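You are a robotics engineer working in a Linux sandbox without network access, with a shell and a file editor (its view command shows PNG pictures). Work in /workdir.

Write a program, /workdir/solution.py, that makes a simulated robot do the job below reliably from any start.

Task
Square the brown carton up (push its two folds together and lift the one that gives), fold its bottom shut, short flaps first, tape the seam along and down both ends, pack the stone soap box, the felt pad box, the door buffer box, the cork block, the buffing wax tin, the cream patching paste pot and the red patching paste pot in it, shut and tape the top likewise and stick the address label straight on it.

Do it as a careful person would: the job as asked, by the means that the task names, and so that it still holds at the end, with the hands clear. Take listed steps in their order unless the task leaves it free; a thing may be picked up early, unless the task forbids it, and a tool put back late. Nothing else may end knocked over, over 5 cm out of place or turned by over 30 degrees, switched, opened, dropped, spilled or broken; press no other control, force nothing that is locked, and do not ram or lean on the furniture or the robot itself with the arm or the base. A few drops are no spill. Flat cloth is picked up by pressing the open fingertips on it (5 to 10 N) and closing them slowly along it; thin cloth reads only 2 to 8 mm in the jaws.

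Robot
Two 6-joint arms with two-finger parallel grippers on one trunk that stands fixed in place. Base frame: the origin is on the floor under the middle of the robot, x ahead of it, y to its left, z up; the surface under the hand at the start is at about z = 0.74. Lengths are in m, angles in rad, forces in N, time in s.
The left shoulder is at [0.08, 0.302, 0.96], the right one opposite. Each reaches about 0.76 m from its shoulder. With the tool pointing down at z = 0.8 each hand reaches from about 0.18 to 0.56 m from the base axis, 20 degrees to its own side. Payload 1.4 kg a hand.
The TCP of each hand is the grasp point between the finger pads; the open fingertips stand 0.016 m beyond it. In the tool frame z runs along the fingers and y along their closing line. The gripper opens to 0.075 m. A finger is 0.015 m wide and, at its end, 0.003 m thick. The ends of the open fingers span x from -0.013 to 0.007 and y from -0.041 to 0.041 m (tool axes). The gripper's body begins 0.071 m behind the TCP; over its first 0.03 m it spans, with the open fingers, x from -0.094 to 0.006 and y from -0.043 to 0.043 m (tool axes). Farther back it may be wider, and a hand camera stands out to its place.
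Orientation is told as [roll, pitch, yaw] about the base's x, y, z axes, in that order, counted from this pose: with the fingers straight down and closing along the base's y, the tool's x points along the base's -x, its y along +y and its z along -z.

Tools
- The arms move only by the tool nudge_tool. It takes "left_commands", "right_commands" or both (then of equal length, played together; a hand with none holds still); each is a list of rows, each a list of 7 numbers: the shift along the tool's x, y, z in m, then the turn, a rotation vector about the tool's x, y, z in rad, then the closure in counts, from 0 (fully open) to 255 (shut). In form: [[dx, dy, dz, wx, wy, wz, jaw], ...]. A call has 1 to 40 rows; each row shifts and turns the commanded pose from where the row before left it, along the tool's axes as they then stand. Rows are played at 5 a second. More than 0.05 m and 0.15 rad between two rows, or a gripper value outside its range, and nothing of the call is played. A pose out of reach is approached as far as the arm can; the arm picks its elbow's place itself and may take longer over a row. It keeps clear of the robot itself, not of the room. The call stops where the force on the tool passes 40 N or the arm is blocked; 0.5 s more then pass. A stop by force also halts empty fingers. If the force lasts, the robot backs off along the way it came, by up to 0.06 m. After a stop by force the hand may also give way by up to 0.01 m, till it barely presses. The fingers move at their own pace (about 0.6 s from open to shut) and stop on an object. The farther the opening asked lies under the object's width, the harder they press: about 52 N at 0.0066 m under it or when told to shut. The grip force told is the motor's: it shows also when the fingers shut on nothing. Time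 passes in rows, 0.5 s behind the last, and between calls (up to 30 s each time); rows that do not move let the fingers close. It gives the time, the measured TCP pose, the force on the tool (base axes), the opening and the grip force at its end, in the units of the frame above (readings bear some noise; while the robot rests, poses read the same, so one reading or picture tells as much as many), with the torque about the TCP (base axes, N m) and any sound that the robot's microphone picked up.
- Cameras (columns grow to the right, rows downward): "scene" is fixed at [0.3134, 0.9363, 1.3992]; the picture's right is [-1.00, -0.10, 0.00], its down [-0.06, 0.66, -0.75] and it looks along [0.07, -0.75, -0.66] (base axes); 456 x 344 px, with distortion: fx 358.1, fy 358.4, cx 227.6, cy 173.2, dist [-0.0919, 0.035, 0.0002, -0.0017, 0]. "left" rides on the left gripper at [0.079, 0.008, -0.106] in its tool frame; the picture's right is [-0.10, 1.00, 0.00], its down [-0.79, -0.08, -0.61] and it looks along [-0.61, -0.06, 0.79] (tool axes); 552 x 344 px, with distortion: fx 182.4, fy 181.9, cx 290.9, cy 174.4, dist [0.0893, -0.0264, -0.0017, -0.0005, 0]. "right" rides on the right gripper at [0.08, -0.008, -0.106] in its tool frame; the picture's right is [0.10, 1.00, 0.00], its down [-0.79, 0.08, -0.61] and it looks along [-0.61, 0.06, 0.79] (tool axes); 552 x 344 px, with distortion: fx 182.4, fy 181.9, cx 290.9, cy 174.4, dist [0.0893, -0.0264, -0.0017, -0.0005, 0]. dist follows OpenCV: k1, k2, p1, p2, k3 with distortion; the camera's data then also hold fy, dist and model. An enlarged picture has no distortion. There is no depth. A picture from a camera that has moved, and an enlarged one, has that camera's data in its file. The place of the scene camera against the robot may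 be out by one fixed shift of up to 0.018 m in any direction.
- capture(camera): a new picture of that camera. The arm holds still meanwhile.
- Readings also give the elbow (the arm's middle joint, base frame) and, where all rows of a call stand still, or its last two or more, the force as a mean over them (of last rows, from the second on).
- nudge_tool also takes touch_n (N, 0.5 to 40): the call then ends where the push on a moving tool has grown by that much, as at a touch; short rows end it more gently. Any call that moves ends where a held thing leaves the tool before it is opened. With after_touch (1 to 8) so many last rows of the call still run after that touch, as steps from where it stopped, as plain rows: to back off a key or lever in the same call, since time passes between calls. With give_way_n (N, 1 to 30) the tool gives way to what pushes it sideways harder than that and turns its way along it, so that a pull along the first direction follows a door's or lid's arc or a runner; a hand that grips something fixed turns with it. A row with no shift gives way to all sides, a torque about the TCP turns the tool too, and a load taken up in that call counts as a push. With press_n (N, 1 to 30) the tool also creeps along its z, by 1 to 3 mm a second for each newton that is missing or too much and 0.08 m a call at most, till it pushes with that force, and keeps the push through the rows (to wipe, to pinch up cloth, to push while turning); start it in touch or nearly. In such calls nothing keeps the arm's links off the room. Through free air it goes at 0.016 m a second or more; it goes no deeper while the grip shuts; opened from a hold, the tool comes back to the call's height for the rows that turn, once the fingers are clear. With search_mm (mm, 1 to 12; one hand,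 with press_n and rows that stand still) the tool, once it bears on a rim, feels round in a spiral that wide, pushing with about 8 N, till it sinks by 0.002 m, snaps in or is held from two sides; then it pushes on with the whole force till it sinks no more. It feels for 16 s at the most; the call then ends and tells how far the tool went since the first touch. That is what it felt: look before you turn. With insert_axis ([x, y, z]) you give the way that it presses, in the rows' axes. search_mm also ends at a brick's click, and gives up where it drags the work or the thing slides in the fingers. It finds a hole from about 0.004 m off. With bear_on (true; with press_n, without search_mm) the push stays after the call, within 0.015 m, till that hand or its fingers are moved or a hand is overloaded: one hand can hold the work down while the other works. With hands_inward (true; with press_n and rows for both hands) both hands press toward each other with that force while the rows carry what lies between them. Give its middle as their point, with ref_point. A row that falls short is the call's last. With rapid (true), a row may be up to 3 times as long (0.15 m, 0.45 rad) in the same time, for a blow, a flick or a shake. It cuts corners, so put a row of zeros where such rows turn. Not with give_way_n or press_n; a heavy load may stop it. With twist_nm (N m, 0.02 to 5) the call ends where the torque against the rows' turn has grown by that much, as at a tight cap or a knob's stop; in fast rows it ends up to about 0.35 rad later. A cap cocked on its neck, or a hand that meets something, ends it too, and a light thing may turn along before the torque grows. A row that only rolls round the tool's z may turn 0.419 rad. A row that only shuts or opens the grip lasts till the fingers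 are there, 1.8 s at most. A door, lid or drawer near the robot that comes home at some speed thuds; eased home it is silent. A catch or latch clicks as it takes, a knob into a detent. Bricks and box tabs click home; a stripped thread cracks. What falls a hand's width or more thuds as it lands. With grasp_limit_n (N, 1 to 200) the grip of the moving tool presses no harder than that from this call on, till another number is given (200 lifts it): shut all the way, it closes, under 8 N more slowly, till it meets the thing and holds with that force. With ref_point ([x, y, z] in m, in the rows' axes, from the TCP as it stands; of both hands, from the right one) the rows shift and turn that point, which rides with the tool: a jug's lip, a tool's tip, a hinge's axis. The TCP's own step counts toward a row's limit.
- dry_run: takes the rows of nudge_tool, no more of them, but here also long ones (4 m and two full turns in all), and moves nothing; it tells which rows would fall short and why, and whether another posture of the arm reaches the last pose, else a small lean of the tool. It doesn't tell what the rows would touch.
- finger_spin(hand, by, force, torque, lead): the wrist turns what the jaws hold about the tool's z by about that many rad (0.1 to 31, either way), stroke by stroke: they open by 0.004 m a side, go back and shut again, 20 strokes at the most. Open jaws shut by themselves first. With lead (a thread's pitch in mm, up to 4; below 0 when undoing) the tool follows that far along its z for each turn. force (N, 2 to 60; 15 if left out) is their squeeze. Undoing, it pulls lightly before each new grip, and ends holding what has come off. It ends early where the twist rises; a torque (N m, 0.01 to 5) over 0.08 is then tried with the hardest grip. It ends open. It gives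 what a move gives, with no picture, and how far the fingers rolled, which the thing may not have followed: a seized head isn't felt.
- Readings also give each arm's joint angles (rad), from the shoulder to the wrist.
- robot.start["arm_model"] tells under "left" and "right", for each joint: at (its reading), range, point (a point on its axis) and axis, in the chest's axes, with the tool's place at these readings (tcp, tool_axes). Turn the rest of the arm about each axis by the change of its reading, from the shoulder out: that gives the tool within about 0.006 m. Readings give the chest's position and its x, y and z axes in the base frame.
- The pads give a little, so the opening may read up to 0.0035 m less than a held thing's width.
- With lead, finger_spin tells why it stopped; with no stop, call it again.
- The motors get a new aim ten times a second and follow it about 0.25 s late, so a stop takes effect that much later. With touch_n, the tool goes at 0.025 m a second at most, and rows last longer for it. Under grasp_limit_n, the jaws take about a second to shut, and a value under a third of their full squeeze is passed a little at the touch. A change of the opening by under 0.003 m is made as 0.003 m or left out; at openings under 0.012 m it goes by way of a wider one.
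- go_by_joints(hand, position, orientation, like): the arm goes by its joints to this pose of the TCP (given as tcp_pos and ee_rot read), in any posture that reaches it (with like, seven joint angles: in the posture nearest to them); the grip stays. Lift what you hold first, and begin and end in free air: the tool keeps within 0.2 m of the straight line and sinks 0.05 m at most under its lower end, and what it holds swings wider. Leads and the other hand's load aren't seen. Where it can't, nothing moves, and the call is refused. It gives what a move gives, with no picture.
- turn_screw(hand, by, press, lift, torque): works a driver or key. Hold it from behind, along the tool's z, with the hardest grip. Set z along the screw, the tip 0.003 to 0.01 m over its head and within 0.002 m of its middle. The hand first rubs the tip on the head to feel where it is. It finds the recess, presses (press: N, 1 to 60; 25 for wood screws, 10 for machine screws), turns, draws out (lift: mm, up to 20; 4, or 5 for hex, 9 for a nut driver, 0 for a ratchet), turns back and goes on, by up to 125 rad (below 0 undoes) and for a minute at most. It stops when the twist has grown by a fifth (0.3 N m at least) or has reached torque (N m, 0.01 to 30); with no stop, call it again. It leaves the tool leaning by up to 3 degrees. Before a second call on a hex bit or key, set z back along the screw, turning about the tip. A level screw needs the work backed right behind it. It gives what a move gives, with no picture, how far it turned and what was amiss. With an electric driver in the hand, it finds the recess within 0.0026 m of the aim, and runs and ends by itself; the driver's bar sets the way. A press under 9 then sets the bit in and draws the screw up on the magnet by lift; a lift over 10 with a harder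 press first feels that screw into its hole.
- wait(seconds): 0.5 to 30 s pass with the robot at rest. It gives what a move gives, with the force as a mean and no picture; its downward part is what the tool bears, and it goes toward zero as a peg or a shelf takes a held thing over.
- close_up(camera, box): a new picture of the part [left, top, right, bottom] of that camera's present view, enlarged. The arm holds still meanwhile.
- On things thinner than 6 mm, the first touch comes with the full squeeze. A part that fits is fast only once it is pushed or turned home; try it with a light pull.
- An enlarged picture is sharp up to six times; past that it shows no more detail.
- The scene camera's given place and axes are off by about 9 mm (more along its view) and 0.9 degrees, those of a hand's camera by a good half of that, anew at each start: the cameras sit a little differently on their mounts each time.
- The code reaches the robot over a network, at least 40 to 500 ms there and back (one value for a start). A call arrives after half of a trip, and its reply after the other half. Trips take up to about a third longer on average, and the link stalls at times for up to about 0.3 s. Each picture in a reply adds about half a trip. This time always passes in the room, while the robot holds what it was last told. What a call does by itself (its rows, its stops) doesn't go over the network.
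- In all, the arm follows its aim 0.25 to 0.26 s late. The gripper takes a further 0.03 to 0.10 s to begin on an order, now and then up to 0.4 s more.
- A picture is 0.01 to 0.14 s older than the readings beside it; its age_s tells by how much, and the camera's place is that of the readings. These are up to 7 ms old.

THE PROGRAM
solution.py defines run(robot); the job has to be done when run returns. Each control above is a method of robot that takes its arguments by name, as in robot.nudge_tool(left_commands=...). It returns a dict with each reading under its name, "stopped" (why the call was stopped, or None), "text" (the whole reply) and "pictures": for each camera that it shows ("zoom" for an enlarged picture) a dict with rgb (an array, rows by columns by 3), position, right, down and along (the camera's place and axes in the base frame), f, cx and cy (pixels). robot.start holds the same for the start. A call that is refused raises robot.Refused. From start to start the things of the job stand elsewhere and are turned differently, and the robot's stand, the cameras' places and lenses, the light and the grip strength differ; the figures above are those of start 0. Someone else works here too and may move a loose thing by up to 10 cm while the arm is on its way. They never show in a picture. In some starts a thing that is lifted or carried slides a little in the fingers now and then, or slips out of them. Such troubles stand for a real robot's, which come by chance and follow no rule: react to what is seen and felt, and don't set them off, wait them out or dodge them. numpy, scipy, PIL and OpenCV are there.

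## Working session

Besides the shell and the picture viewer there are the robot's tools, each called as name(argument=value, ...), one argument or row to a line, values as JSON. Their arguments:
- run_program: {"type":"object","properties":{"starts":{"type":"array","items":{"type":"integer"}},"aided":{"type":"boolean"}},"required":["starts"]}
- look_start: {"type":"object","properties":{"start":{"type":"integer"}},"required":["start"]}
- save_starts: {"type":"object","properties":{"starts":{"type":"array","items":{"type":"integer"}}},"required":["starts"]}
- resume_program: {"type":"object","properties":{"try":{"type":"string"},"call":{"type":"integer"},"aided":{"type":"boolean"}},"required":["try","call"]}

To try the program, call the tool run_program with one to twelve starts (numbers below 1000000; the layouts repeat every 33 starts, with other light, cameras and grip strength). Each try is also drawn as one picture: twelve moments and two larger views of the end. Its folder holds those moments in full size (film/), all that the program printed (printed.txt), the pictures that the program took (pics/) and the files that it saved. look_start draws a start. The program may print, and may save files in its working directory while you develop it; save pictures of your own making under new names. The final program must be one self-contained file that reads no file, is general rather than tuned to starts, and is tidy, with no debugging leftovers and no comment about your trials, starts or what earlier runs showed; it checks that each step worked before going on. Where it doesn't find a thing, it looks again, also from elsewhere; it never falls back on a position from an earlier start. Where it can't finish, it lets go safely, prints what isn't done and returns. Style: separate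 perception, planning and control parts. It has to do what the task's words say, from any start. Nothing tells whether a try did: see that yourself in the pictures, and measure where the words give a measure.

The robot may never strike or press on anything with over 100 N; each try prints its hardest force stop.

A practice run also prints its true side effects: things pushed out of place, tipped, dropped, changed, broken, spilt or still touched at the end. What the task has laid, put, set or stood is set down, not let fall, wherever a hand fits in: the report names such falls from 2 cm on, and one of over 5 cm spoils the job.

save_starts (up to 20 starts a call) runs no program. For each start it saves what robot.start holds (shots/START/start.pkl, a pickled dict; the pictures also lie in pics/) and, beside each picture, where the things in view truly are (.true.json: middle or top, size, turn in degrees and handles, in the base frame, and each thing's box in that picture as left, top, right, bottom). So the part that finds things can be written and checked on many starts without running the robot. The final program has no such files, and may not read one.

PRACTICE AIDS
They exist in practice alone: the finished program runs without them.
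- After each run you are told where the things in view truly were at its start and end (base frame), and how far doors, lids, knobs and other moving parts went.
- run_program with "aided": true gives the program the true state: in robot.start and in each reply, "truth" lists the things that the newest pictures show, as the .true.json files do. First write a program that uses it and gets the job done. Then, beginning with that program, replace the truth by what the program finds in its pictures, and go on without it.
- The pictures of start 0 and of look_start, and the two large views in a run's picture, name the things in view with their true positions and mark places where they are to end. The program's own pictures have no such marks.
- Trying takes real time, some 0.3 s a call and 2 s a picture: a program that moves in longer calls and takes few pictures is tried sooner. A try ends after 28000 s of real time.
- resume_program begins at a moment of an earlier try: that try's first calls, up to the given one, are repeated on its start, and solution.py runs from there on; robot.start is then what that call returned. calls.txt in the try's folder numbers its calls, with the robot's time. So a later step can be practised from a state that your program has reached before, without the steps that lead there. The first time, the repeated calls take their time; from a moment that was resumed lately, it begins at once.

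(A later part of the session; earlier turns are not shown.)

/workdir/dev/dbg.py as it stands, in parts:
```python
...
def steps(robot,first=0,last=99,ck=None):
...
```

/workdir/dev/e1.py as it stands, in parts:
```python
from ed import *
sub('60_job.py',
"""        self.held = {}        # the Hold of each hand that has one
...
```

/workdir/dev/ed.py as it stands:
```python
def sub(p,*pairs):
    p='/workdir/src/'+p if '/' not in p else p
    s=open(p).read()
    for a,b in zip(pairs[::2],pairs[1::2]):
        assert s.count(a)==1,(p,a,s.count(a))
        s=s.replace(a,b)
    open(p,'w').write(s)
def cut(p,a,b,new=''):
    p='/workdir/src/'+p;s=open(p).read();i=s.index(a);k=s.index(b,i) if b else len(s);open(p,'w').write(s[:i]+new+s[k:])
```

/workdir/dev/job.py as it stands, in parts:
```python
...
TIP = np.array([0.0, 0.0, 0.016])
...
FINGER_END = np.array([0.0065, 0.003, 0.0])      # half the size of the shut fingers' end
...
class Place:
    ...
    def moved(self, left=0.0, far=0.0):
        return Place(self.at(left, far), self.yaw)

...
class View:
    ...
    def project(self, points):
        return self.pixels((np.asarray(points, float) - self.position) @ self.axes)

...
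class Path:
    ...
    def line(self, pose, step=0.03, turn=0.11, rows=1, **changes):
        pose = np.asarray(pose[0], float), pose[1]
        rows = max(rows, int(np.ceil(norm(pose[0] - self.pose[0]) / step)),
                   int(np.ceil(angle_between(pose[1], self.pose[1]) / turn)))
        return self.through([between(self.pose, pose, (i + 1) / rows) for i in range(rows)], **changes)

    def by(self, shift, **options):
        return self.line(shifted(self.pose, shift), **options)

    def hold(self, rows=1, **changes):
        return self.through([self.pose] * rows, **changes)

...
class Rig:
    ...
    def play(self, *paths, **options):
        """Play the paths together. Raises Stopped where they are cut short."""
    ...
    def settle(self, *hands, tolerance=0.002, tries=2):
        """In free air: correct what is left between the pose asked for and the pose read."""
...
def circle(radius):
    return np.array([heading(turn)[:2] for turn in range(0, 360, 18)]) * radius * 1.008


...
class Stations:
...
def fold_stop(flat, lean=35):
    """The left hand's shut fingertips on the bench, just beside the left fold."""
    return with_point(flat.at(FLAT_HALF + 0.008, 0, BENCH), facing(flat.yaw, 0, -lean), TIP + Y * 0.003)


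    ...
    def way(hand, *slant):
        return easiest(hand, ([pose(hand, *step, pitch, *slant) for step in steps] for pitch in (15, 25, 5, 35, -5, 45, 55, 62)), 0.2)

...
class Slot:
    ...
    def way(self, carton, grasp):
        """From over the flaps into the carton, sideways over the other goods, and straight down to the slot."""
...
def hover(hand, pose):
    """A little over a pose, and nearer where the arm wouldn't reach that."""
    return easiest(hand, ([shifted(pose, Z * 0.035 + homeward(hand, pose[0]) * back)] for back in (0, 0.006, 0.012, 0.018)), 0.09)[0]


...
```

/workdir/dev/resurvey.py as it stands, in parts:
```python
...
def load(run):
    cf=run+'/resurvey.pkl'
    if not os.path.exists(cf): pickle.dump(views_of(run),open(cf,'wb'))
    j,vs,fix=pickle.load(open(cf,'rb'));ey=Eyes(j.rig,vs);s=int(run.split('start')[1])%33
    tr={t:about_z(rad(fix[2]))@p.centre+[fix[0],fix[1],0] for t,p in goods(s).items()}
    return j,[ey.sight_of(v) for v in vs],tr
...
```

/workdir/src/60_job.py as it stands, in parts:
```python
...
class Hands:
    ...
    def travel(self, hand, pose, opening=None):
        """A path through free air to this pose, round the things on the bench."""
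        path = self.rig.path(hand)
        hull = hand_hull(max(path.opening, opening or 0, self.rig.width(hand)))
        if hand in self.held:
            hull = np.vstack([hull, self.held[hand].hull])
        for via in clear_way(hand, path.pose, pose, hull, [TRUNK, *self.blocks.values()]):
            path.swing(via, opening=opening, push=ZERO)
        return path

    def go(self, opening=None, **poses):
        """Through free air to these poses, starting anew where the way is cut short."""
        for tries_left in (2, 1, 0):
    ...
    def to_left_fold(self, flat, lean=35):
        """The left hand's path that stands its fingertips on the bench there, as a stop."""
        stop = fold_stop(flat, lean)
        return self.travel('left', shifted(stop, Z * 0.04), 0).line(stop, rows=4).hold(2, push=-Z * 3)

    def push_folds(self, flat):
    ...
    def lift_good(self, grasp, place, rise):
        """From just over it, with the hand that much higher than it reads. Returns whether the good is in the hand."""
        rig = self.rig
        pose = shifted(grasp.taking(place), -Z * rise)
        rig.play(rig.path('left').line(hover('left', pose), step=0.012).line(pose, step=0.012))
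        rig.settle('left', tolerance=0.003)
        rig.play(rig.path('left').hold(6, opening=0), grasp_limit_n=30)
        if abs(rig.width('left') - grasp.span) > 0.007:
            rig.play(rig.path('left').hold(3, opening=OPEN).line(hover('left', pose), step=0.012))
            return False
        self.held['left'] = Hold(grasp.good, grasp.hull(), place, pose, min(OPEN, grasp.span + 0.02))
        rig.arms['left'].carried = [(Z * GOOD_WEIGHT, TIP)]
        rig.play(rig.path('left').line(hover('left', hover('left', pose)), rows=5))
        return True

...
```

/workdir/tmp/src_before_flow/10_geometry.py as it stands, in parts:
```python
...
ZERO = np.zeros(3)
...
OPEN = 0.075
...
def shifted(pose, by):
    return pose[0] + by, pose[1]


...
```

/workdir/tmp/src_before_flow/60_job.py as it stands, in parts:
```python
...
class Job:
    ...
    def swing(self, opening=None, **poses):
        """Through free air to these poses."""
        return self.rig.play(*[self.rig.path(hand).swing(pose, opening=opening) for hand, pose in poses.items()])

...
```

View /workdir/tmp/m.png

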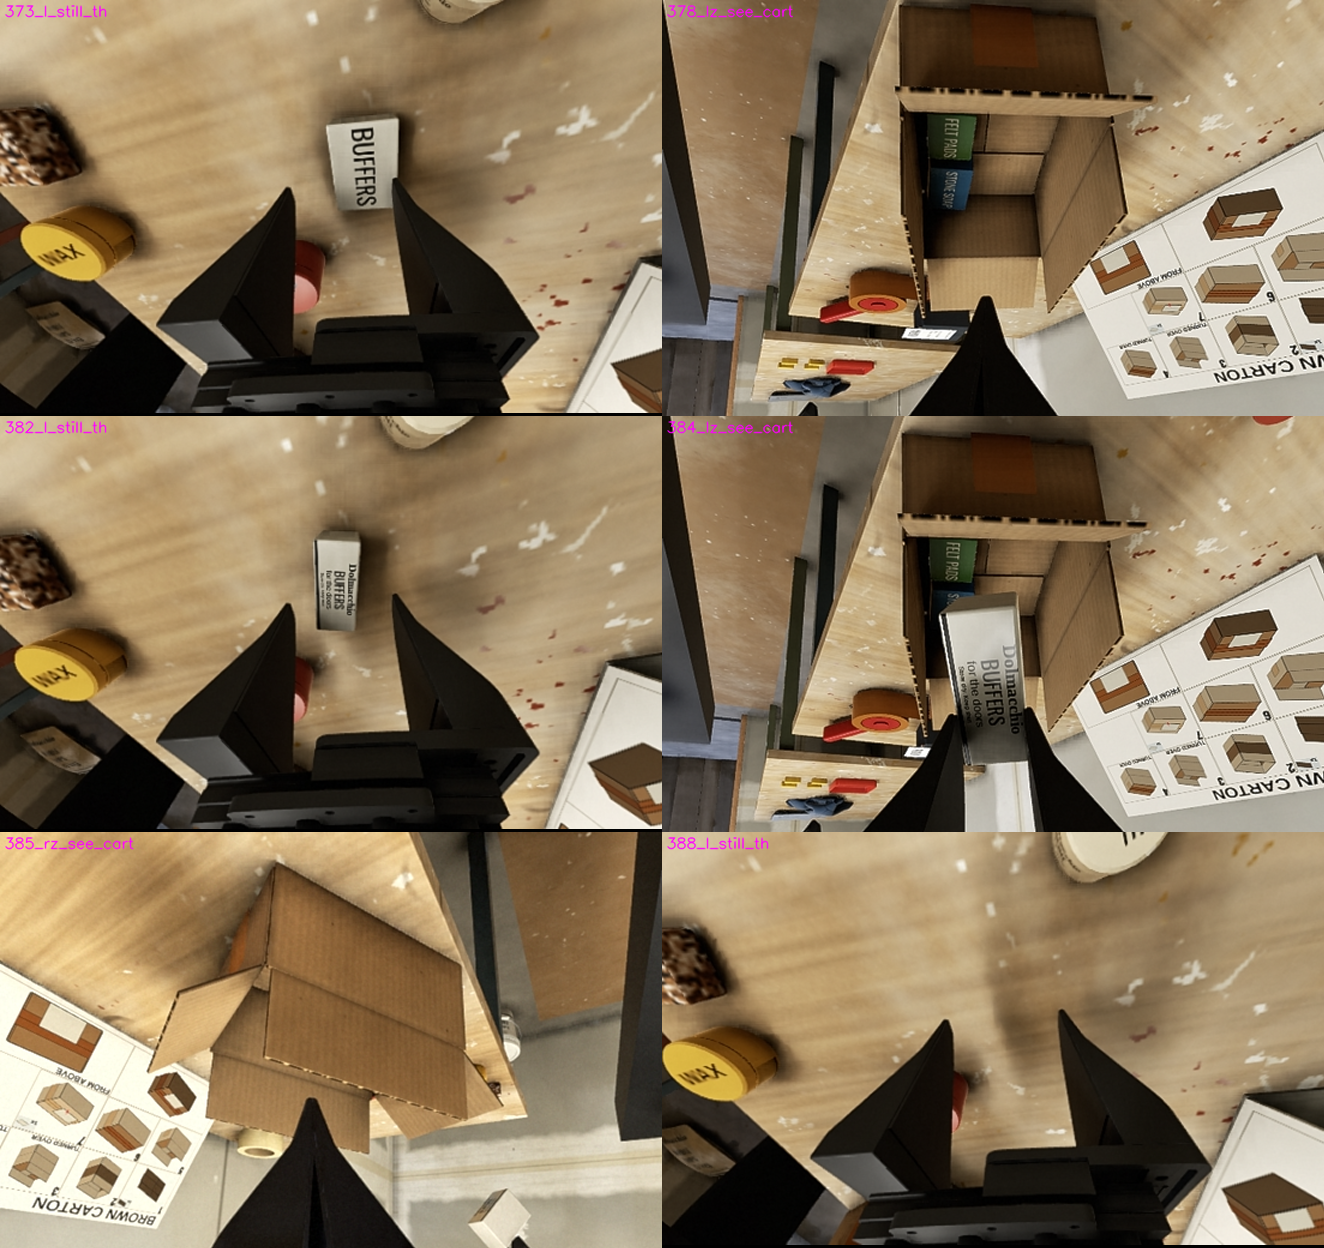

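```bash
cd /workdir; cat src/30_calibration.py; head -3 runs/119_start94/log.txt | cut -c1-300
```

```text
# ======================================================================================================================
# Perception
# ======================================================================================================================

FINGER_BOX = [200, 110, 380, 222]                # the part of a hand picture that holds the fingertips
FINGER_MARK = np.array([0.0058, 0.003, 0.016])    # what shows as a finger's end, from its pad's face (tool axes)


class Chart:
    """A level grid for pictures seen from straight above: rows run toward the robot, columns to its right."""

    def __init__(self, xs, ys, cell):
        self.x, self.y, self.cell = xs[1], ys[1], cell
        self.shape = int((xs[1] - xs[0]) / cell), int((ys[1] - ys[0]) / cell)

    def place(self, column, row, z):
        return np.stack(np.broadcast_arrays(self.x - row * self.cell, self.y - column * self.cell, z), -1)

    def points(self, z):
        rows, columns = np.indices(self.shape)
        return self.place(columns, rows, z)

    def cells(self, points):
        points = np.asarray(points, float)
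        return np.stack([self.y - points[..., 1], self.x - points[..., 0]], -1) / self.cell


def lit(view):
    """The pixels that aren't the black of the fingers or of the label feeder."""
    value = cv2.GaussianBlur(view.rgb.max(2), (0, 0), 1)
    return value > 0.5 * np.percentile(value, 75)


class Grain:
    """Spots of the bench's grain in one hand picture: their places as first guessed, their looks and their rays."""

    def __init__(self, view):
        reach = 1.3 * (view.position[2] - BENCH)
        x, y = view.position[:2]
        chart = Chart((max(0.2, x - reach), min(0.85, x + reach)), (y - reach, y + reach), 0.001)
        points = chart.points(BENCH)
        clear = cv2.erode(lit(view).astype(np.uint8), np.ones((7, 7), np.uint8), borderValue=0)
        mask = view.sample(points, clear) * (np.hypot(points[..., 0] - x, points[..., 1] - y) < reach)
        image = view.sample(points, np.ascontiguousarray(view.rgb[..., 2]), cv2.INTER_CUBIC)
        sift = cv2.SIFT_create(contrastThreshold=0.015)
        spots = {spot.pt: cv2.KeyPoint(*spot.pt, spot.size, 0, spot.response, spot.octave)
                 for spot in sift.detect(image, mask) if spot.size < 20}
        spots, self.looks = sift.compute(image, list(spots.values()))
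        places = np.array([chart.place(spot.pt[0] - 0.25, spot.pt[1] - 0.25, BENCH) for spot in spots]).reshape(-1, 3)
        self.view, self.rays = view, (places - view.position) @ view.axes

    def places(self):
        rays = self.rays @ self.view.axes.T
        return (self.view.position + rays * (BENCH - self.view.position[2]) / rays[:, 2:])[:, :2]

    def shared_with(self, other, within):
        """The rays, in both pictures, of well spread spots that both show; None if there are too few."""
        if min(len(self.rays), len(other.rays)) < 12:
            return None
        here, there = self.places(), other.places()
        apart = cdist(here, there)
        mine, theirs = np.flatnonzero(apart.min(1) < within), np.flatnonzero(apart.min(0) < 0.06)
        if min(len(mine), len(theirs)) < 12:
            return None
        apart, a, b = apart[np.ix_(mine, theirs)], self.looks[mine], other.looks[theirs]
        unlike = np.where(apart < max(within, 0.03), (a ** 2).sum(1)[:, None] + (b ** 2).sum(1) - 2 * a @ b.T, 1e8)
        best, second = np.partition(unlike, 1, axis=1)[:, :2].T
        choice = unlike.argmin(1)
        good = np.flatnonzero((best < 0.6 * second) & (best < 280 ** 2) & (apart[np.arange(len(mine)), choice] < within))
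        good = good[np.argsort(best[good])]
        good = good[np.unique(np.round(here[mine[good]] / 0.02), axis=0, return_index=True)[1]]
        mine, theirs = mine[good], theirs[choice[good]]
        if len(mine) >= 8 and within > 0.01:
            fits = cv2.findHomography(here[mine], there[theirs], cv2.RANSAC, 0.0012)[1]
            kept = np.flatnonzero(fits) if fits is not None else []
            mine, theirs = mine[kept], theirs[kept]
        return (self.rays[mine], other.rays[theirs]) if len(mine) >= 8 else None


def finger_ends(view):
    """(tool point, ray) for each fingertip that stands clear in an enlarged picture of FINGER_BOX."""
    value = cv2.GaussianBlur(view.rgb.max(2).astype(np.float32), (0, 0), 0.7)
    found = []
    for side in (-1, 1) if view.opening > 0.01 else (0,):
        mark = FINGER_MARK * [1, side, 1] + Y * side * view.opening / 2
        position, axes = view.tool
        column, row = view.project(position + axes @ mark).round().astype(int)
        top, left = max(row - 45, 0), max(column - 45, 0)
        patch = value[top:row + 60, left:column + 46]
        dark = patch < np.percentile(patch, 8) + 0.3 * (np.percentile(patch, 70) - np.percentile(patch, 8))
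        parts = cv2.connectedComponents(dark.astype(np.uint8), connectivity=4)[1]
        if not parts[-1].any():
            continue
        rows, columns = np.nonzero(parts == np.bincount(parts[-1][parts[-1] > 0]).argmax())
        end = rows <= rows.min() + 3
        if rows.min() > 2 and np.ptp(columns[end]) < 22 and np.ptp(columns[rows <= rows.min() + 15]) < 34:
            found.append((mark, view.local_rays([left + columns[end].mean(), top + rows.min()])[0]))
    return found


class Calibration:
    """Finds how the arms truly stand: pictures taken from many postures have to agree on the bench's grain."""

    # For each arm: joint offsets, give under load, play, and the camera's shift and turn on its mount.
    SPREAD = np.concatenate([rad([3.0] * 6), rad([0.01, 0.03, 0.15, 0.12, 0.3, 0.06]), rad([0.01] + [0.1] * 5),
                             [0.007, 0.003, 0.008], rad([0.6] * 3)])
    POSTURE_SPREAD = rad(0.15)

    def __init__(self, arms):
        self.arms = arms
        self.views, self.grains, self.pairs, self.marks = [], [], [], []
        self.moved = np.zeros(48)

    def add(self, view):
        self.views.append(view)
        self.grains.append(Grain(view))

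    def add_fingers(self, view):
        ends = finger_ends(view)
        self.marks += [(view.camera, mark, ray) for mark, ray in ends]
        return len(ends)

    def camera(self, view, own):
        """A picture's camera pose, and its motion (shift at the origin, turn) for each unknown that bears on it."""
        arm = self.arms[view.camera]
        weight, exerted = joint_torques(arm.hand, view.joints, view.loads)
        pivots, joint_axes, (tcp, axes) = chain(arm.hand, view.joints + arm.bending(view.joints, view.loads)[0] + own)
        position = tcp + axes @ arm.mount[0]
        joints = np.vstack([np.cross(pivots, joint_axes).T, joint_axes.T])
        mount = np.block([[axes, np.cross(position, axes.T).T], [np.zeros((3, 3)), axes]])
        moment = weight - exerted
        motion = np.hstack([joints, joints * moment, joints * np.tanh(moment / 0.05), mount, joints])
        return position, axes @ arm.mount[1], motion

    @staticmethod
    def on_bench(camera, rays):
        position, axes, motion = camera
        rays = rays @ axes.T
        rays = rays / rays[:, 2:]
        points = position + rays * (BENCH - position[2])
        shifts = motion[None, :3] + np.cross(motion[3:].T[None], points[:, None]).transpose(0, 2, 1)
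        return points[:, :2], shifts[:, :2] - rays[:, :2, None] * shifts[:, 2:]

    def solve(self):
        """Sets the arms' models. Returns the usual gap left between two pictures of one spot."""
        own = np.zeros((len(self.views), 6))
        for within, rounds in ((0.09, 10), (0.005, 5), (0.003, 4)):
            pairs = [(i, j, self.grains[i].shared_with(self.grains[j], within))
                     for i, j in itertools.combinations(range(len(self.views)), 2)]
            self.pairs = [(i, j, *shared) for i, j, shared in pairs if shared]
            if not self.pairs:
                return np.inf
            gap = self.adjust(own, within / 3, rounds)
        return gap

    def adjust(self, own, first_gap, rounds):
        count = len(self.views)
        spread = np.concatenate([self.SPREAD, self.SPREAD, np.full(6 * count, self.POSTURE_SPREAD)])
        columns = [np.r_[24 * HANDS.index(view.camera) + np.arange(24), 48 + 6 * i + np.arange(6)]
                   for i, view in enumerate(self.views)]
        for step in range(rounds):
            normal = np.diag(1 / spread ** 2)
            pull = np.concatenate([self.moved, own.ravel()]) / spread ** 2
            cameras = [self.camera(view, own[i]) for i, view in enumerate(self.views)]
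            gaps = []
            for i, j, rays_i, rays_j in self.pairs:
                (a, motion_a), (b, motion_b) = self.on_bench(cameras[i], rays_i), self.on_bench(cameras[j], rays_j)
                gaps.append(np.linalg.norm(a - b, axis=1))
                scale = max(0.0006, first_gap * 0.55 ** step)
                trust = 1 / (0.0012 * (1 + (gaps[-1] / scale) ** 2)) * min(1.0, 0.004 / scale)
                rows = (np.concatenate([motion_a, -motion_b], 2) * trust[:, None, None]).reshape(-1, 60)
                used = np.concatenate([columns[i], columns[j]])
                np.add.at(normal, np.ix_(used, used), rows.T @ rows)
                np.add.at(pull, used, rows.T @ ((a - b) * trust[:, None]).ravel())
            for hand, mark, ray in self.marks:
                position, axes = self.arms[hand].mount
                way = unit(axes @ ray)
                across = np.eye(3) - np.outer(way, way)
                gap = across @ (position - mark)
                rows = np.hstack([across, np.cross(np.eye(3), way).T * (way @ (mark - position))])
                trust = 1 / (0.0003 ** 2 * (1 + (scale < 0.003) * (norm(gap) / 0.001) ** 2))
                used = 24 * HANDS.index(hand) + np.arange(18, 24)
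                normal[np.ix_(used, used)] += trust * rows.T @ rows
                pull[used] += trust * rows.T @ gap
            change = -np.linalg.solve(normal, pull)
            self.moved += change[:48]
            own += change[48:].reshape(-1, 6)
            for hand, part in zip(HANDS, change[:48].reshape(2, 24)):
                arm = self.arms[hand]
                arm.offset, arm.give, arm.play = arm.offset + part[:6], arm.give + part[6:12], arm.play + part[12:18]
                arm.mount = arm.mount[0] + part[18:21], turned(part[21:]) @ arm.mount[1]
        for i, view in enumerate(self.views):
            view.position, view.axes = self.camera(view, own[i])[:2]
            shift, turn = self.arms[view.camera].mount
            view.tool = view.position - view.axes @ turn.T @ shift, view.axes @ turn.T
        return float(np.median(np.concatenate(gaps)))


fix [ 0.0046 -0.0007  0.3815] res [1. 1. 1. 1. 0. 1.]
label(575,-503,11.3) gun(543,-303,7.1) stone(467,427,-5.4) red p(502,274,0.0) door (579,350,80.5) cream(643,427,0.0) cork (607,218,119.9) buffi(352,341,0.0) felt (695,208,86.4) flat(458,-39,-2.0) bench (297,-49,0.0)
CKPT 00 call 50 t 64.3
```

```bash
cd /workdir/dev; cat > /tmp/f1.py <<'E'
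from dbg import *
import glob
ims=[]
for run,pat in (('119_start94','373*'),('119_start94','335*'),('119_start91','3[0-9]*_l_still*'),('119_start96','3[0-9]*_l_still*')):
    f=sorted(glob.glob(f'/workdir/runs/{run}/v/{pat}.pkl'))[0];v,T=pickle.load(open(f,'rb'))
    j=pickle.load(open(f'/workdir/runs/{run}/ck_00.pkl','rb'))[0];a=j.rig.arms['left']
    print(run,v.opening,a.mount[0]*1e3,np.degrees(a.offset).round(2))
    p,R=v.tool;im=cv2.resize(v.rgb,None,fx=3,fy=3,interpolation=cv2.INTER_CUBIC)
    for s in(1,-1):
        for x in(0,):
            u=v.project(p+R@(TIP+Y*s*(v.opening/2+.0015)+X*FINGER_END[0]))
            cv2.circle(im,tuple(((u+.5)*3).astype(int)),3,(255,0,0),-1)
    ims.append(im[200:750,550:1200])
cv2.imwrite('/workdir/tmp/m.png',np.vstack([np.hstack(ims[:2]),np.hstack(ims[2:])])[...,::-1])
E
PYTHONPATH=. python3 /tmp/f1.py
```

```text
Traceback (most recent call last):
  File "/tmp/f1.py", line 1, in <module>
    from dbg import *
  File "/workdir/dev/dbg.py", line 2, in <module>
    import job
  File "/workdir/dev/job.py", line 14, in <module>
    import cv2
ModuleNotFoundError: No module named 'cv2'
```

View /workdir/tmp/m.png

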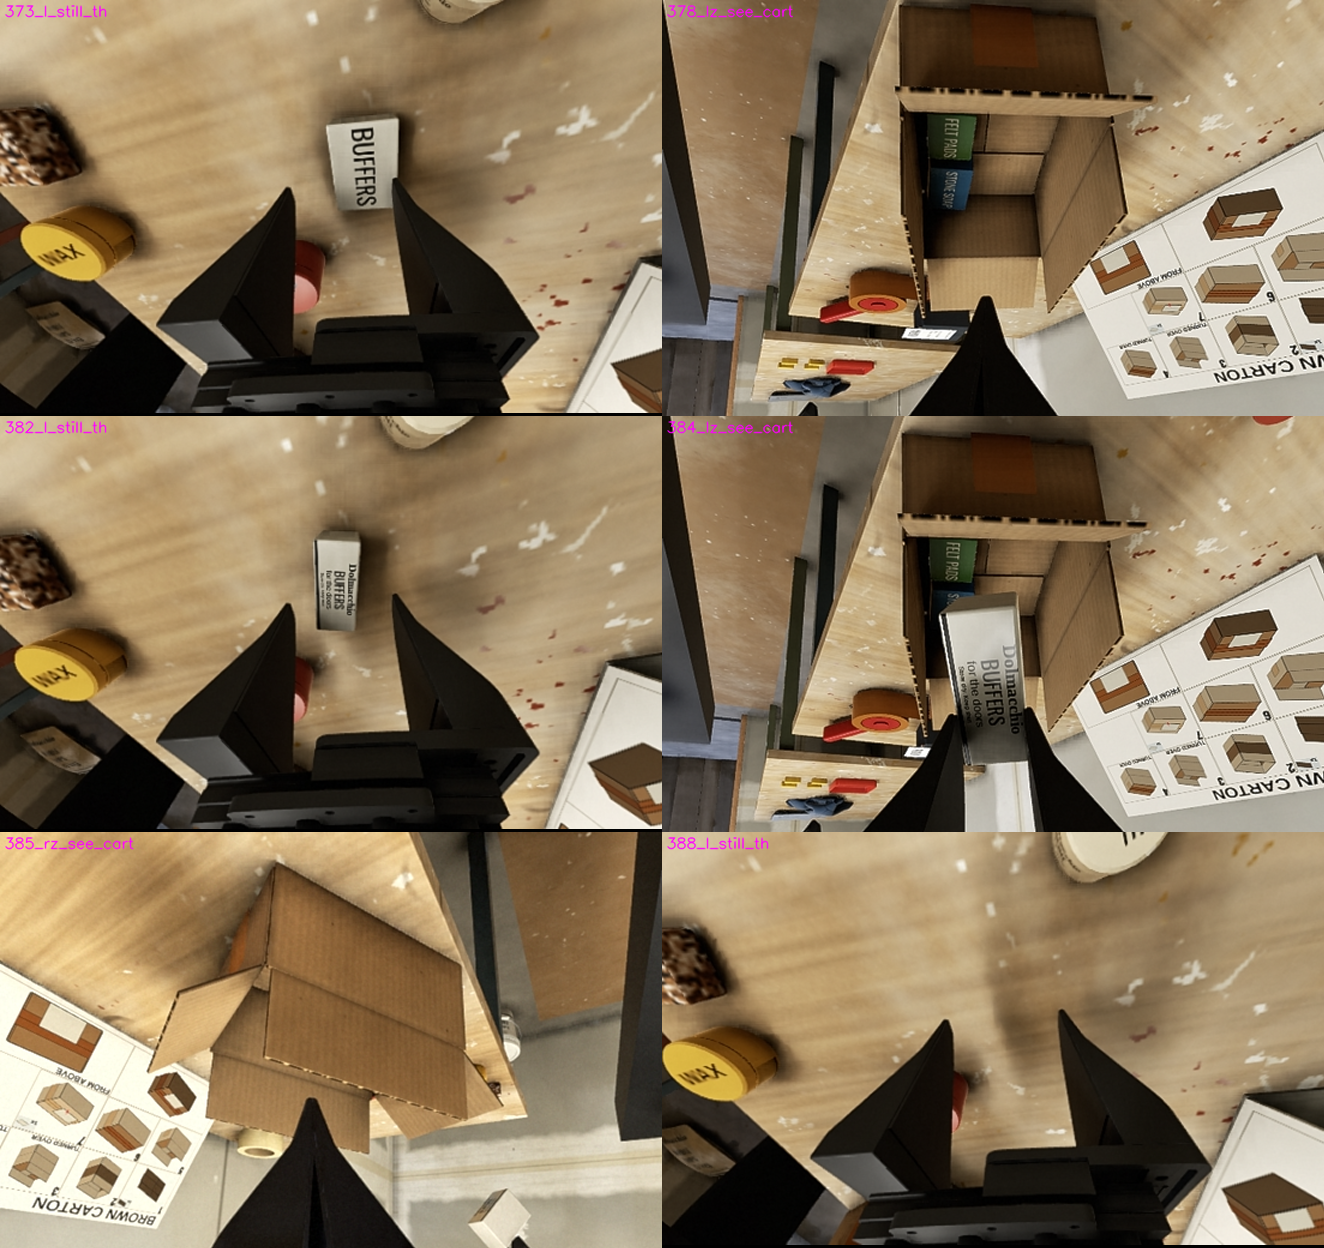

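```bash
cd /workdir/dev; PYTHONPATH=.:$PYTHONPATH python3 /tmp/f1.py; grep -h "put \[" ../runs/119_start*/log.txt | awk '{printf "%s ", $0}' | sed 's/#[0-9]* put//g'
```

```text
119_start94 0.0599 [ 74.651   11.8546 -98.5902] [ 0.11 -0.79 -0.66 -1.17  1.33 -1.4 ]
119_start94 0.0675 [ 74.651   11.8546 -98.5902] [ 0.11 -0.79 -0.66 -1.17  1.33 -1.4 ]
119_start91 0.0605 [  90.2255   10.4583 -115.6933] [-0.99 -0.81 -0.1   1.7   0.17  5.24]
119_start96 0.0745 [  82.3236    3.6082 -110.6733] [-1.16 -0.55 -0.1   2.92 -1.32  0.26]
 [3 3 2]  [ 0 -2  0]  [ 0 -2  2]  [0 1 0]  [-2  4  3]  [ 2 -1  2]  [ 1 -1  5]  [ 1  0 -4]  [ 2 -1  3]  [-3  1  0]  [ 0 -1 -1]  [ 1 -2  1]  [-2  2 -3]  [ 0 -1 -1]  [-1  1 -1]  [ 0 -3  0]  [ 2 -1  0]  [ 0  0 -1]  [ 0 -2 -1]  [0 0 2]  [ 1 -2  4]  [3 0 1]  [ 1 -2  3]  [ 2 -2  1]  [ 2 -1  2]  [0 1 1]  [ 2 -2  2]  [ 1 -2  5]  [-5  0 -2]  [-7  3  2]  [1 0 6]  [ 0 -2  0]  [ 3 -2  2]  [3 0 2]  [0 0 0]  [-2  1 -1]  [ 0 -2  3]  [1 2 1]  [ 2 -1  2]  [ 2 -1  2]  [1 0 2]  [0 0 1]  [2 1 0]  [ 2 -1  5] 
```

View /workdir/tmp/m.png

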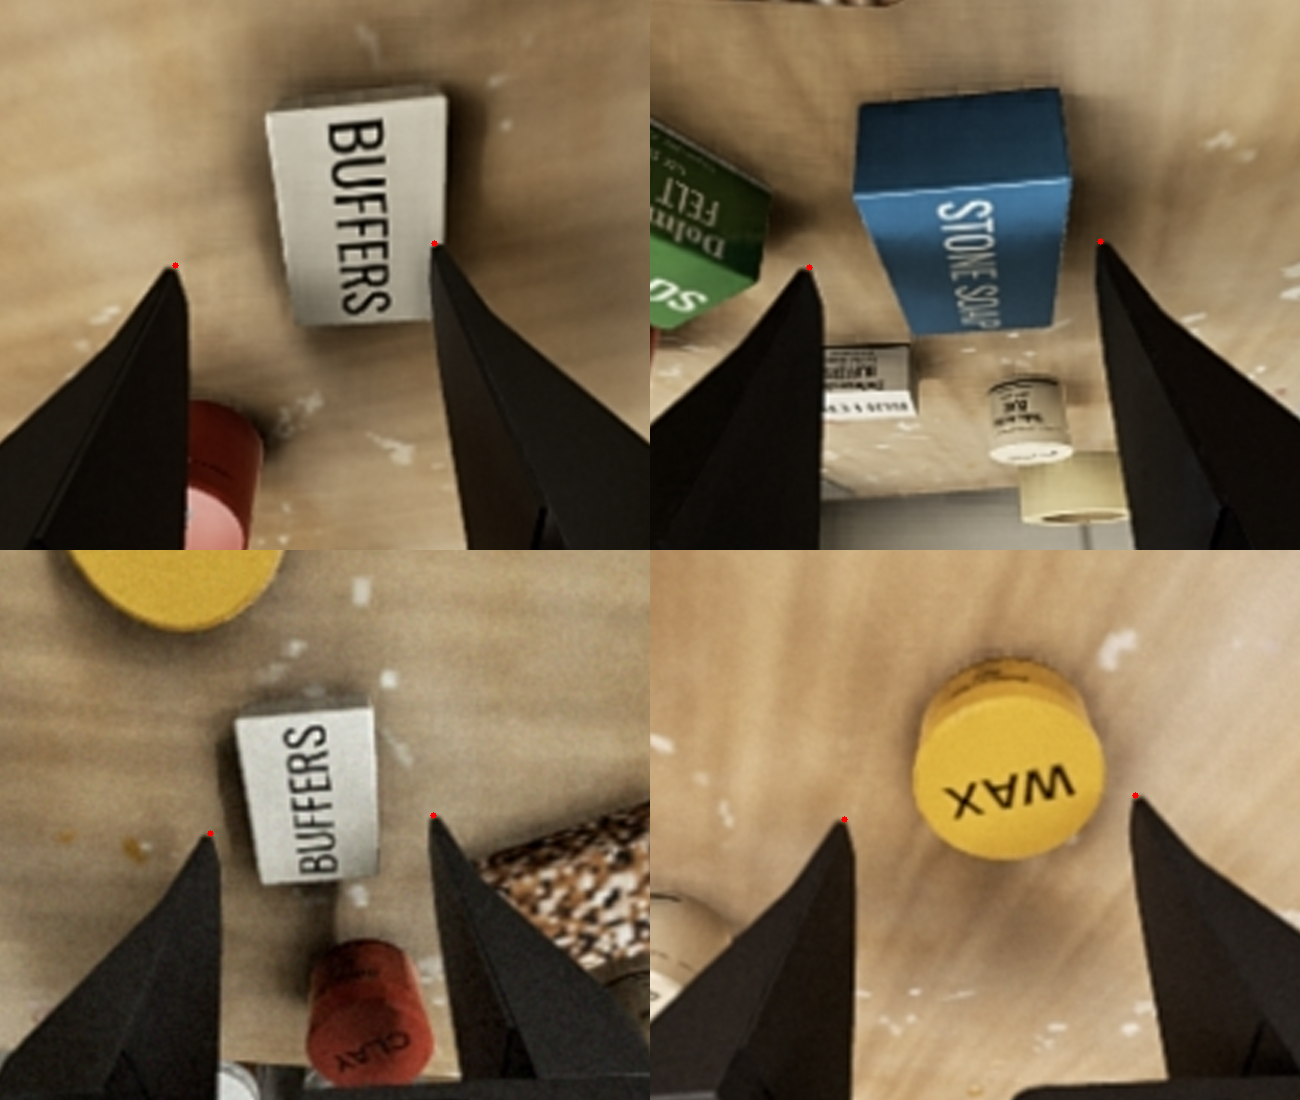

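```bash
cd /workdir/dev; cat > /tmp/e.py <<'E'
from ed import *
sub('60_job.py',
'''        """A path through free air to this pose, round the things on the bench."""
        path = self.rig.path(hand)
''','''        """A path through free air to this pose, round the things on the bench. Open fingers shut only once on their way."""
        path = self.rig.path(hand)
        before = path.opening
''',
'''            path.swing(via, opening=opening, push=ZERO)
        return path
''','''            path.swing(via, opening=opening, push=ZERO)
        for i, (via, asked, push) in enumerate(path.rows[:-3][:3]):
            path.rows[i] = via, max(asked, before), push
        return path
''',
'''        stop = fold_stop(flat, lean)
        return self.travel('left', shifted(stop, Z * 0.04), 0).line(stop, rows=4).hold(2, push=-Z * 3)
''','''        beside = fold_stop(flat.moved(0.01), lean)
        path = self.travel('left', shifted(beside, Z * 0.04), 0).line(beside, rows=4).hold(2, push=-Z * 3)
        return path.line(fold_stop(flat, lean), rows=3)
''',
'''        rig.play(rig.path('left').line(hover('left', pose), step=0.012).line(pose, step=0.012))
        rig.settle('left', tolerance=0.003)
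''','''        for stage in (shifted(pose, Z * 0.025), pose):
            rig.play(rig.path('left').line(stage, step=0.01))
            rig.settle('left', tolerance=0.003)
''',
'''            rig.play(rig.path('left').hold(3, opening=OPEN).line(hover('left', pose), step=0.012))
''','''            rig.play(rig.path('left').hold(3, opening=OPEN).by(Z * 0.025, rows=2).line(hover('left', hover('left', pose))))
''')
E
PYTHONPATH=.:$PYTHONPATH python3 /tmp/e.py && python3 build.py; timeout 300 python3 dryall.py 0 10 23 28 2>&1 | cut -c1-400; sed -n '/CKPT 09/,/CKPT 10/p' ../runs/119_start109/log.txt | cut -c1-200; grep -n "def reach_margin" -A8 ../src/10_geometry.py
```

```text
  search door buffer box
0  794s cpu6 (305,-390,70.0) {'roll:2152 hands': 0.008, 'roll:2152 body': 0.0, 'lay_label:2198 hands': 0.009, 'press_label:2193 hands': -0.013}
  search cork block
10  782s cpu6 (410,-540,40.0) {'lay_label:2198 hands': 0.004, 'press_label:2193 hands': -0.02}
  search cork block
23  787s cpu5 (350,-420,60.0) {'lift_good:2089 q3': 0.033}
28  784s cpu5 (425,-420,60.0) {}
CKPT 09 call 433 t 965.6
#442 t=987 see<slide top  (448,77,1.1) l90 r90 f90 n90 0.76/e0.62/v0.92 0.28/e0.17/v1.00 err(2,2,0.5) btf=90 ftf=90 ltf=92 rtf=90 |[526, 81, 792] y-88 t90
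#444 still gun 1.24/v0.80 (425,-509,29.3) d8,-1 z0
#448 lift gun True w22
  STOP #451 set_down:1893 what the right hand held has left it
#451 t=1004     R[506,-221,810] e[0,0,0] F[0,0,2] w0 ltf=92 rtf=90 |[526,81,792] y-88 t90
#451 back_off
#453 SEARCH gun
#456  found True (564,-196,16.9)
#458 still gun 1.08/v0.88 (569,-199,16.6) d6,-0 z0
#462 lift gun True w22
#470 still gun 1.07/v0.78 (586,-182,9.4) d2,1 z0
CKPT 10 call 470 t 1034.8
162:def reach_margin(hand, pose):
163-    return solve_arm(hand, pose)[1]
164-
165-
166-def joint_torques(hand, q, loads=()):
167-    """The moment about each joint of the arm's own weight, and that of forces [(force, tool point)] it exerts."""
168-    pivots, joint_axes, (tcp, axes) = chain(hand, q)
169-    masses = [(1, 1.47, (pivots[1] + pivots[2]) / 2), (2, 0.98, (pivots[2] + pivots[3]) / 2),
170-              (3, 0.47, (pivots[3] + pivots[4]) / 2), (4, 0.4, pivots[4] + axes[:, 2] * 0.02),
```

```bash
cat > /workdir/solution.py <<'E'
import sys; sys.path.insert(0,'/workdir/dev')
from dbg import *
def run(robot): steps(robot,0,11)
E
```

```text
(no output)
```

run_program(
  starts=[123,127,112,122,100,101,102,103,104,105,106,108],
  aided=true,
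)

```text
start 123: the program ran to its end; ended at 1096 s after 514 calls; force stops 0; side effects: none; picture: runs/121_start123/film.png
truly, at the start (base frame, m): brown carton middle [0.408, 0.092, 0.742], turned -75.0 degrees; stone soap box middle [0.506, 0.381, 0.754], turned -137.0 degrees; brown carton inside top [0.365, 0.081, 0.818], turned -75.0 degrees; felt pad box middle [0.687, 0.237, 0.756], turned -82.0 degrees; door buffer box middle [0.419, 0.338, 0.752], turned 110.0 degrees; cork block middle [0.616, 0.378, 0.753], turned -20.0 degrees; buffing wax tin middle [0.309, 0.337, 0.755], turned 35.0 degrees; patching paste pot middle [0.59, 0.488, 0.76], turned -72.0 degrees; patching paste pot middle [0.609, -0.019, 0.76], turned -178.0 degrees; address label middle [0.514, -0.439, 0.815], turned -72.0 degrees; brown carton back bottom flap middle [0.361, -0.075, 0.751], turned to 0.0 degrees (shut 90.0, open 0.0); brown carton front bottom flap middle [0.322, 0.07, 0.742], turned to 0.0 degrees (shut 90.0, open 0.0); brown carton left bottom flap middle [0.317, 0.104, 0.748], turned to 0.0 degrees (shut 90.0, open 0.0); brown carton back wall middle [0.447, -0.052, 0.751], turned to 178.0 degrees (shut 90.0, open 0.0); brown carton left wall middle [0.399, 0.126, 0.748], turned to 2.0 degrees (shut 90.0, open 0.0); brown carton left top flap middle [0.481, 0.148, 0.748], turned to 0.0 degrees (shut 90.0, open 0.0)
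truly, at the end (base frame, m): brown carton middle [0.526, 0.085, 0.792], turned -81.0 degrees; stone soap box middle [0.428, 0.001, 0.761], turned 93.0 degrees; brown carton inside top [0.45, 0.074, 0.748], turned -81.0 degrees; felt pad box middle [0.409, 0.077, 0.762], turned -84.0 degrees; door buffer box middle [0.474, 0.144, 0.76], turned -83.0 degrees; cork block middle [0.503, 0.01, 0.76], turned -161.0 degrees; buffing wax tin middle [0.488, 0.077, 0.758], turned -52.0 degrees; patching paste pot middle [0.411, 0.066, 0.797], turned -179.0 degrees; patching paste pot middle [0.49, 0.08, 0.793], turned 138.0 degrees; address label middle [0.416, 0.073, 0.845], turned 8.0 degrees; brown carton left wall middle [0.433, 0.181, 0.792], turned to 87.4 degrees (shut 90.0, open 0.0); red tape gun middle [0.452, -0.27, 0.769], turned 6.0 degrees; label feeder middle [0.539, -0.431, 0.777], turned -72.0 degrees; brown carton back top flap middle [0.413, 0.061, 0.843], turned to 90.1 degrees (shut 90.0, open 0.0); brown carton front top flap middle [0.488, 0.08, 0.843], turned to 90.2 degrees (shut 90.0, open 0.0); brown carton left bottom flap middle [0.441, 0.144, 0.745], turned to 89.7 degrees (shut 90.0, open 0.0)
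truly, parts that move: brown carton back bottom flap turns from 90 (shut) to 0 (open) degrees: 0 at the start, 0 to 90.4 on the way, 90 at the end; brown carton front bottom flap turns from 90 (shut) to 0 (open) degrees: 0 at the start, 0 to 90.4 on the way, 90 at the end; brown carton left bottom flap turns from 90 (shut) to 0 (open) degrees: 0 at the start, 0 to 153.9 on the way, 89.7 at the end; brown carton back wall turns from 90 (shut) to 0 (open) degrees: 178 at the start, 45 to 178 on the way, 92.6 at the end; brown carton left wall turns from 90 (shut) to 0 (open) degrees: 2 at the start, 2 to 135 on the way, 87.4 at the end; brown carton left top flap turns from 90 (shut) to 0 (open) degrees: 0 at the start, -85.9 to 150.7 on the way, 91.4 at the end; brown carton right bottom flap turns from 90 (shut) to 0 (open) degrees: -0 at the start, -0 to 153.8 on the way, 89.7 at the end; brown carton front top flap turns from 90 (shut) to 0 (open) degrees: 0 at the start, 0 to 90.4 on the way, 90.2 at the end

start 127: the program ran to its end; ended at 1100 s after 521 calls; force stops 0; side effects: none; picture: runs/121_start127/film.png
truly, at the start (base frame, m): stone soap box middle [0.465, 0.424, 0.754], turned -6.0 degrees; brown carton inside top [0.413, 0.036, 0.818], turned -92.0 degrees; felt pad box middle [0.693, 0.205, 0.756], turned 85.0 degrees; door buffer box middle [0.577, 0.347, 0.752], turned -100.0 degrees; cork block middle [0.603, 0.216, 0.753], turned 33.0 degrees; buffing wax tin middle [0.35, 0.339, 0.755], turned 5.0 degrees; patching paste pot middle [0.642, 0.424, 0.76], turned -74.0 degrees; patching paste pot middle [0.5, 0.271, 0.76], turned -121.0 degrees; address label middle [0.572, -0.505, 0.815], turned -78.0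 degrees; brown carton back bottom flap middle [0.362, -0.112, 0.751], turned to 0.0 degrees (shut 90.0, open 0.0); brown carton front bottom flap middle [0.368, 0.037, 0.742], turned to 0.0 degrees (shut 90.0, open 0.0); brown carton left bottom flap middle [0.374, 0.072, 0.748], turned to 0.0 degrees (shut 90.0, open 0.0); brown carton back wall middle [0.451, -0.116, 0.751], turned to 178.0 degrees (shut 90.0, open 0.0); brown carton left wall middle [0.459, 0.069, 0.748], turned to 2.0 degrees (shut 90.0, open 0.0); brown carton back top flap middle [0.54, -0.12, 0.751], turned to 0.0 degrees (shut 90.0, open 0.0); brown carton front top flap middle [0.546, 0.03, 0.742], turned to 0.0 degrees (shut 90.0, open 0.0)
truly, at the end (base frame, m): brown carton middle [0.511, 0.075, 0.792], turned -89.0 degrees; stone soap box middle [0.399, 0.006, 0.761], turned -93.0 degrees; brown carton inside top [0.434, 0.073, 0.748], turned -89.0 degrees; felt pad box middle [0.393, 0.082, 0.762], turned -89.0 degrees; door buffer box middle [0.463, 0.143, 0.76], turned -91.0 degrees; cork block middle [0.473, 0.006, 0.76], turned 13.0 degrees; buffing wax tin middle [0.469, 0.076, 0.758], turned -88.0 degrees; patching paste pot middle [0.393, 0.078, 0.797], turned -176.0 degrees; patching paste pot middle [0.467, 0.075, 0.793], turned 163.0 degrees; address label middle [0.393, 0.076, 0.845], turned 3.0 degrees; brown carton left top flap middle [0.434, 0.144, 0.838], turned to 91.4 degrees (shut 90.0, open 0.0); brown carton left wall middle [0.431, 0.182, 0.792], turned to 87.4 degrees (shut 90.0, open 0.0); red tape gun middle [0.505, -0.32, 0.769], turned 7.0 degrees; brown carton back top flap middle [0.396, 0.066, 0.843], turned to 90.1 degrees (shut 90.0, open 0.0); brown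 carton front top flap middle [0.473, 0.074, 0.843], turned to 90.2 degrees (shut 90.0, open 0.0); brown carton left bottom flap middle [0.434, 0.144, 0.745], turned to 89.7 degrees (shut 90.0, open 0.0)
truly, parts that move: brown carton back bottom flap turns from 90 (shut) to 0 (open) degrees: 0 at the start, 0 to 90.4 on the way, 90 at the end; brown carton front bottom flap turns from 90 (shut) to 0 (open) degrees: 0 at the start, 0 to 90.4 on the way, 90 at the end; brown carton left bottom flap turns from 90 (shut) to 0 (open) degrees: 0 at the start, 0 to 154.6 on the way, 89.7 at the end; brown carton back wall turns from 90 (shut) to 0 (open) degrees: 178 at the start, 45 to 178 on the way, 92.6 at the end; brown carton left wall turns from 90 (shut) to 0 (open) degrees: 2 at the start, 2 to 135 on the way, 87.4 at the end; brown carton back top flap turns from 90 (shut) to 0 (open) degrees: 0 at the start, -0.4 to 90.4 on the way, 90.1 at the end; brown carton front top flap turns from 90 (shut) to 0 (open) degrees: 0 at the start, 0 to 90.4 on the way, 90.2 at the end; brown carton right bottom flap turns from 90 (shut) to 0 (open) degrees: -0 at the start, -0 to 154.1 on the way, 89.7 at the end

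start 112: the program ran to its end; ended at 1172 s after 513 calls; force stops 0; side effects: none; picture: runs/121_start112/film.png
truly, at the start (base frame, m): brown carton middle [0.379, 0.023, 0.742], turned -77.0 degrees; stone soap box middle [0.4, 0.335, 0.754], turned 87.0 degrees; brown carton inside top [0.336, 0.013, 0.818], turned -77.0 degrees; felt pad box middle [0.522, 0.237, 0.756], turned -8.0 degrees; door buffer box middle [0.687, 0.338, 0.752], turned 34.0 degrees; cork block middle [0.588, 0.138, 0.753], turned -144.0 degrees; buffing wax tin middle [0.298, 0.325, 0.755], turned -119.0 degrees; patching paste pot middle [0.542, 0.393, 0.76], turned 79.0 degrees; patching paste pot middle [0.386, 0.423, 0.76], turned -157.0 degrees; address label middle [0.383, -0.507, 0.815], turned -63.0 degrees; brown carton front bottom flap middle [0.292, 0.003, 0.742], turned to 0.0 degrees (shut 90.0, open 0.0); brown carton left bottom flap middle [0.288, 0.038, 0.748], turned to 0.0 degrees (shut 90.0, open 0.0); brown carton back bottom flap middle [0.326, -0.143, 0.751], turned to 0.0 degrees (shut 90.0, open 0.0); brown carton left wall middle [0.371, 0.057, 0.748], turned to 2.0 degrees (shut 90.0, open 0.0); brown carton back wall middle [0.413, -0.123, 0.751], turned to 178.0 degrees (shut 90.0, open 0.0); brown carton left top flap middle [0.454, 0.076, 0.748], turned to 0.0 degrees (shut 90.0, open 0.0)
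truly, at the end (base frame, m): brown carton middle [0.519, 0.098, 0.792], turned -81.0 degrees; stone soap box middle [0.418, 0.016, 0.761], turned 93.0 degrees; brown carton inside top [0.443, 0.086, 0.748], turned -81.0 degrees; felt pad box middle [0.402, 0.092, 0.762], turned -82.0 degrees; door buffer box middle [0.465, 0.16, 0.76], turned -83.0 degrees; cork block middle [0.493, 0.031, 0.76], turned -161.0 degrees; buffing wax tin middle [0.479, 0.094, 0.758], turned 158.0 degrees; patching paste pot middle [0.4, 0.084, 0.797], turned -29.0 degrees; patching paste pot middle [0.475, 0.093, 0.793], turned 107.0 degrees; address label middle [0.411, 0.077, 0.845], turned 11.0 degrees; brown carton left top flap middle [0.433, 0.156, 0.838], turned to 91.4 degrees (shut 90.0, open 0.0); red tape gun middle [0.459, -0.324, 0.769], turned 6.0 degrees; brown carton left wall middle [0.426, 0.194, 0.792], turned to 88.0 degrees (shut 90.0, open 0.0); label feeder middle [0.407, -0.495, 0.777], turned -63.0 degrees; brown carton back top flap middle [0.405, 0.075, 0.843], turned to 90.2 degrees (shut 90.0, open 0.0); brown carton front top flap middle [0.481, 0.092, 0.843], turned to 90.2 degrees (shut 90.0, open 0.0)
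truly, parts that move: brown carton front bottom flap turns from 90 (shut) to 0 (open) degrees: 0 at the start, 0 to 90.5 on the way, 90 at the end; brown carton left bottom flap turns from 90 (shut) to 0 (open) degrees: 0 at the start, 0 to 153.7 on the way, 89.7 at the end; brown carton back bottom flap turns from 90 (shut) to 0 (open) degrees: 0 at the start, 0 to 90.4 on the way, 90 at the end; brown carton left wall turns from 90 (shut) to 0 (open) degrees: 2 at the start, 2 to 135 on the way, 88 at the end; brown carton back wall turns from 90 (shut) to 0 (open) degrees: 178 at the start, 45 to 178 on the way, 92 at the end; brown carton left top flap turns from 90 (shut) to 0 (open) degrees: 0 at the start, -87.9 to 150.8 on the way, 91.4 at the end; brown carton back top flap turns from 90 (shut) to 0 (open) degrees: 0 at the start, 0 to 90.4 on the way, 90.2 at the end; brown carton right bottom flap turns from 90 (shut) to 0 (open) degrees: -0 at the start, -0 to 151.6 on the way, 89.7 at the end

start 122: the program ran to its end; ended at 393 s after 204 calls; force stops 0; side effects: none; picture: runs/121_start122/film.png
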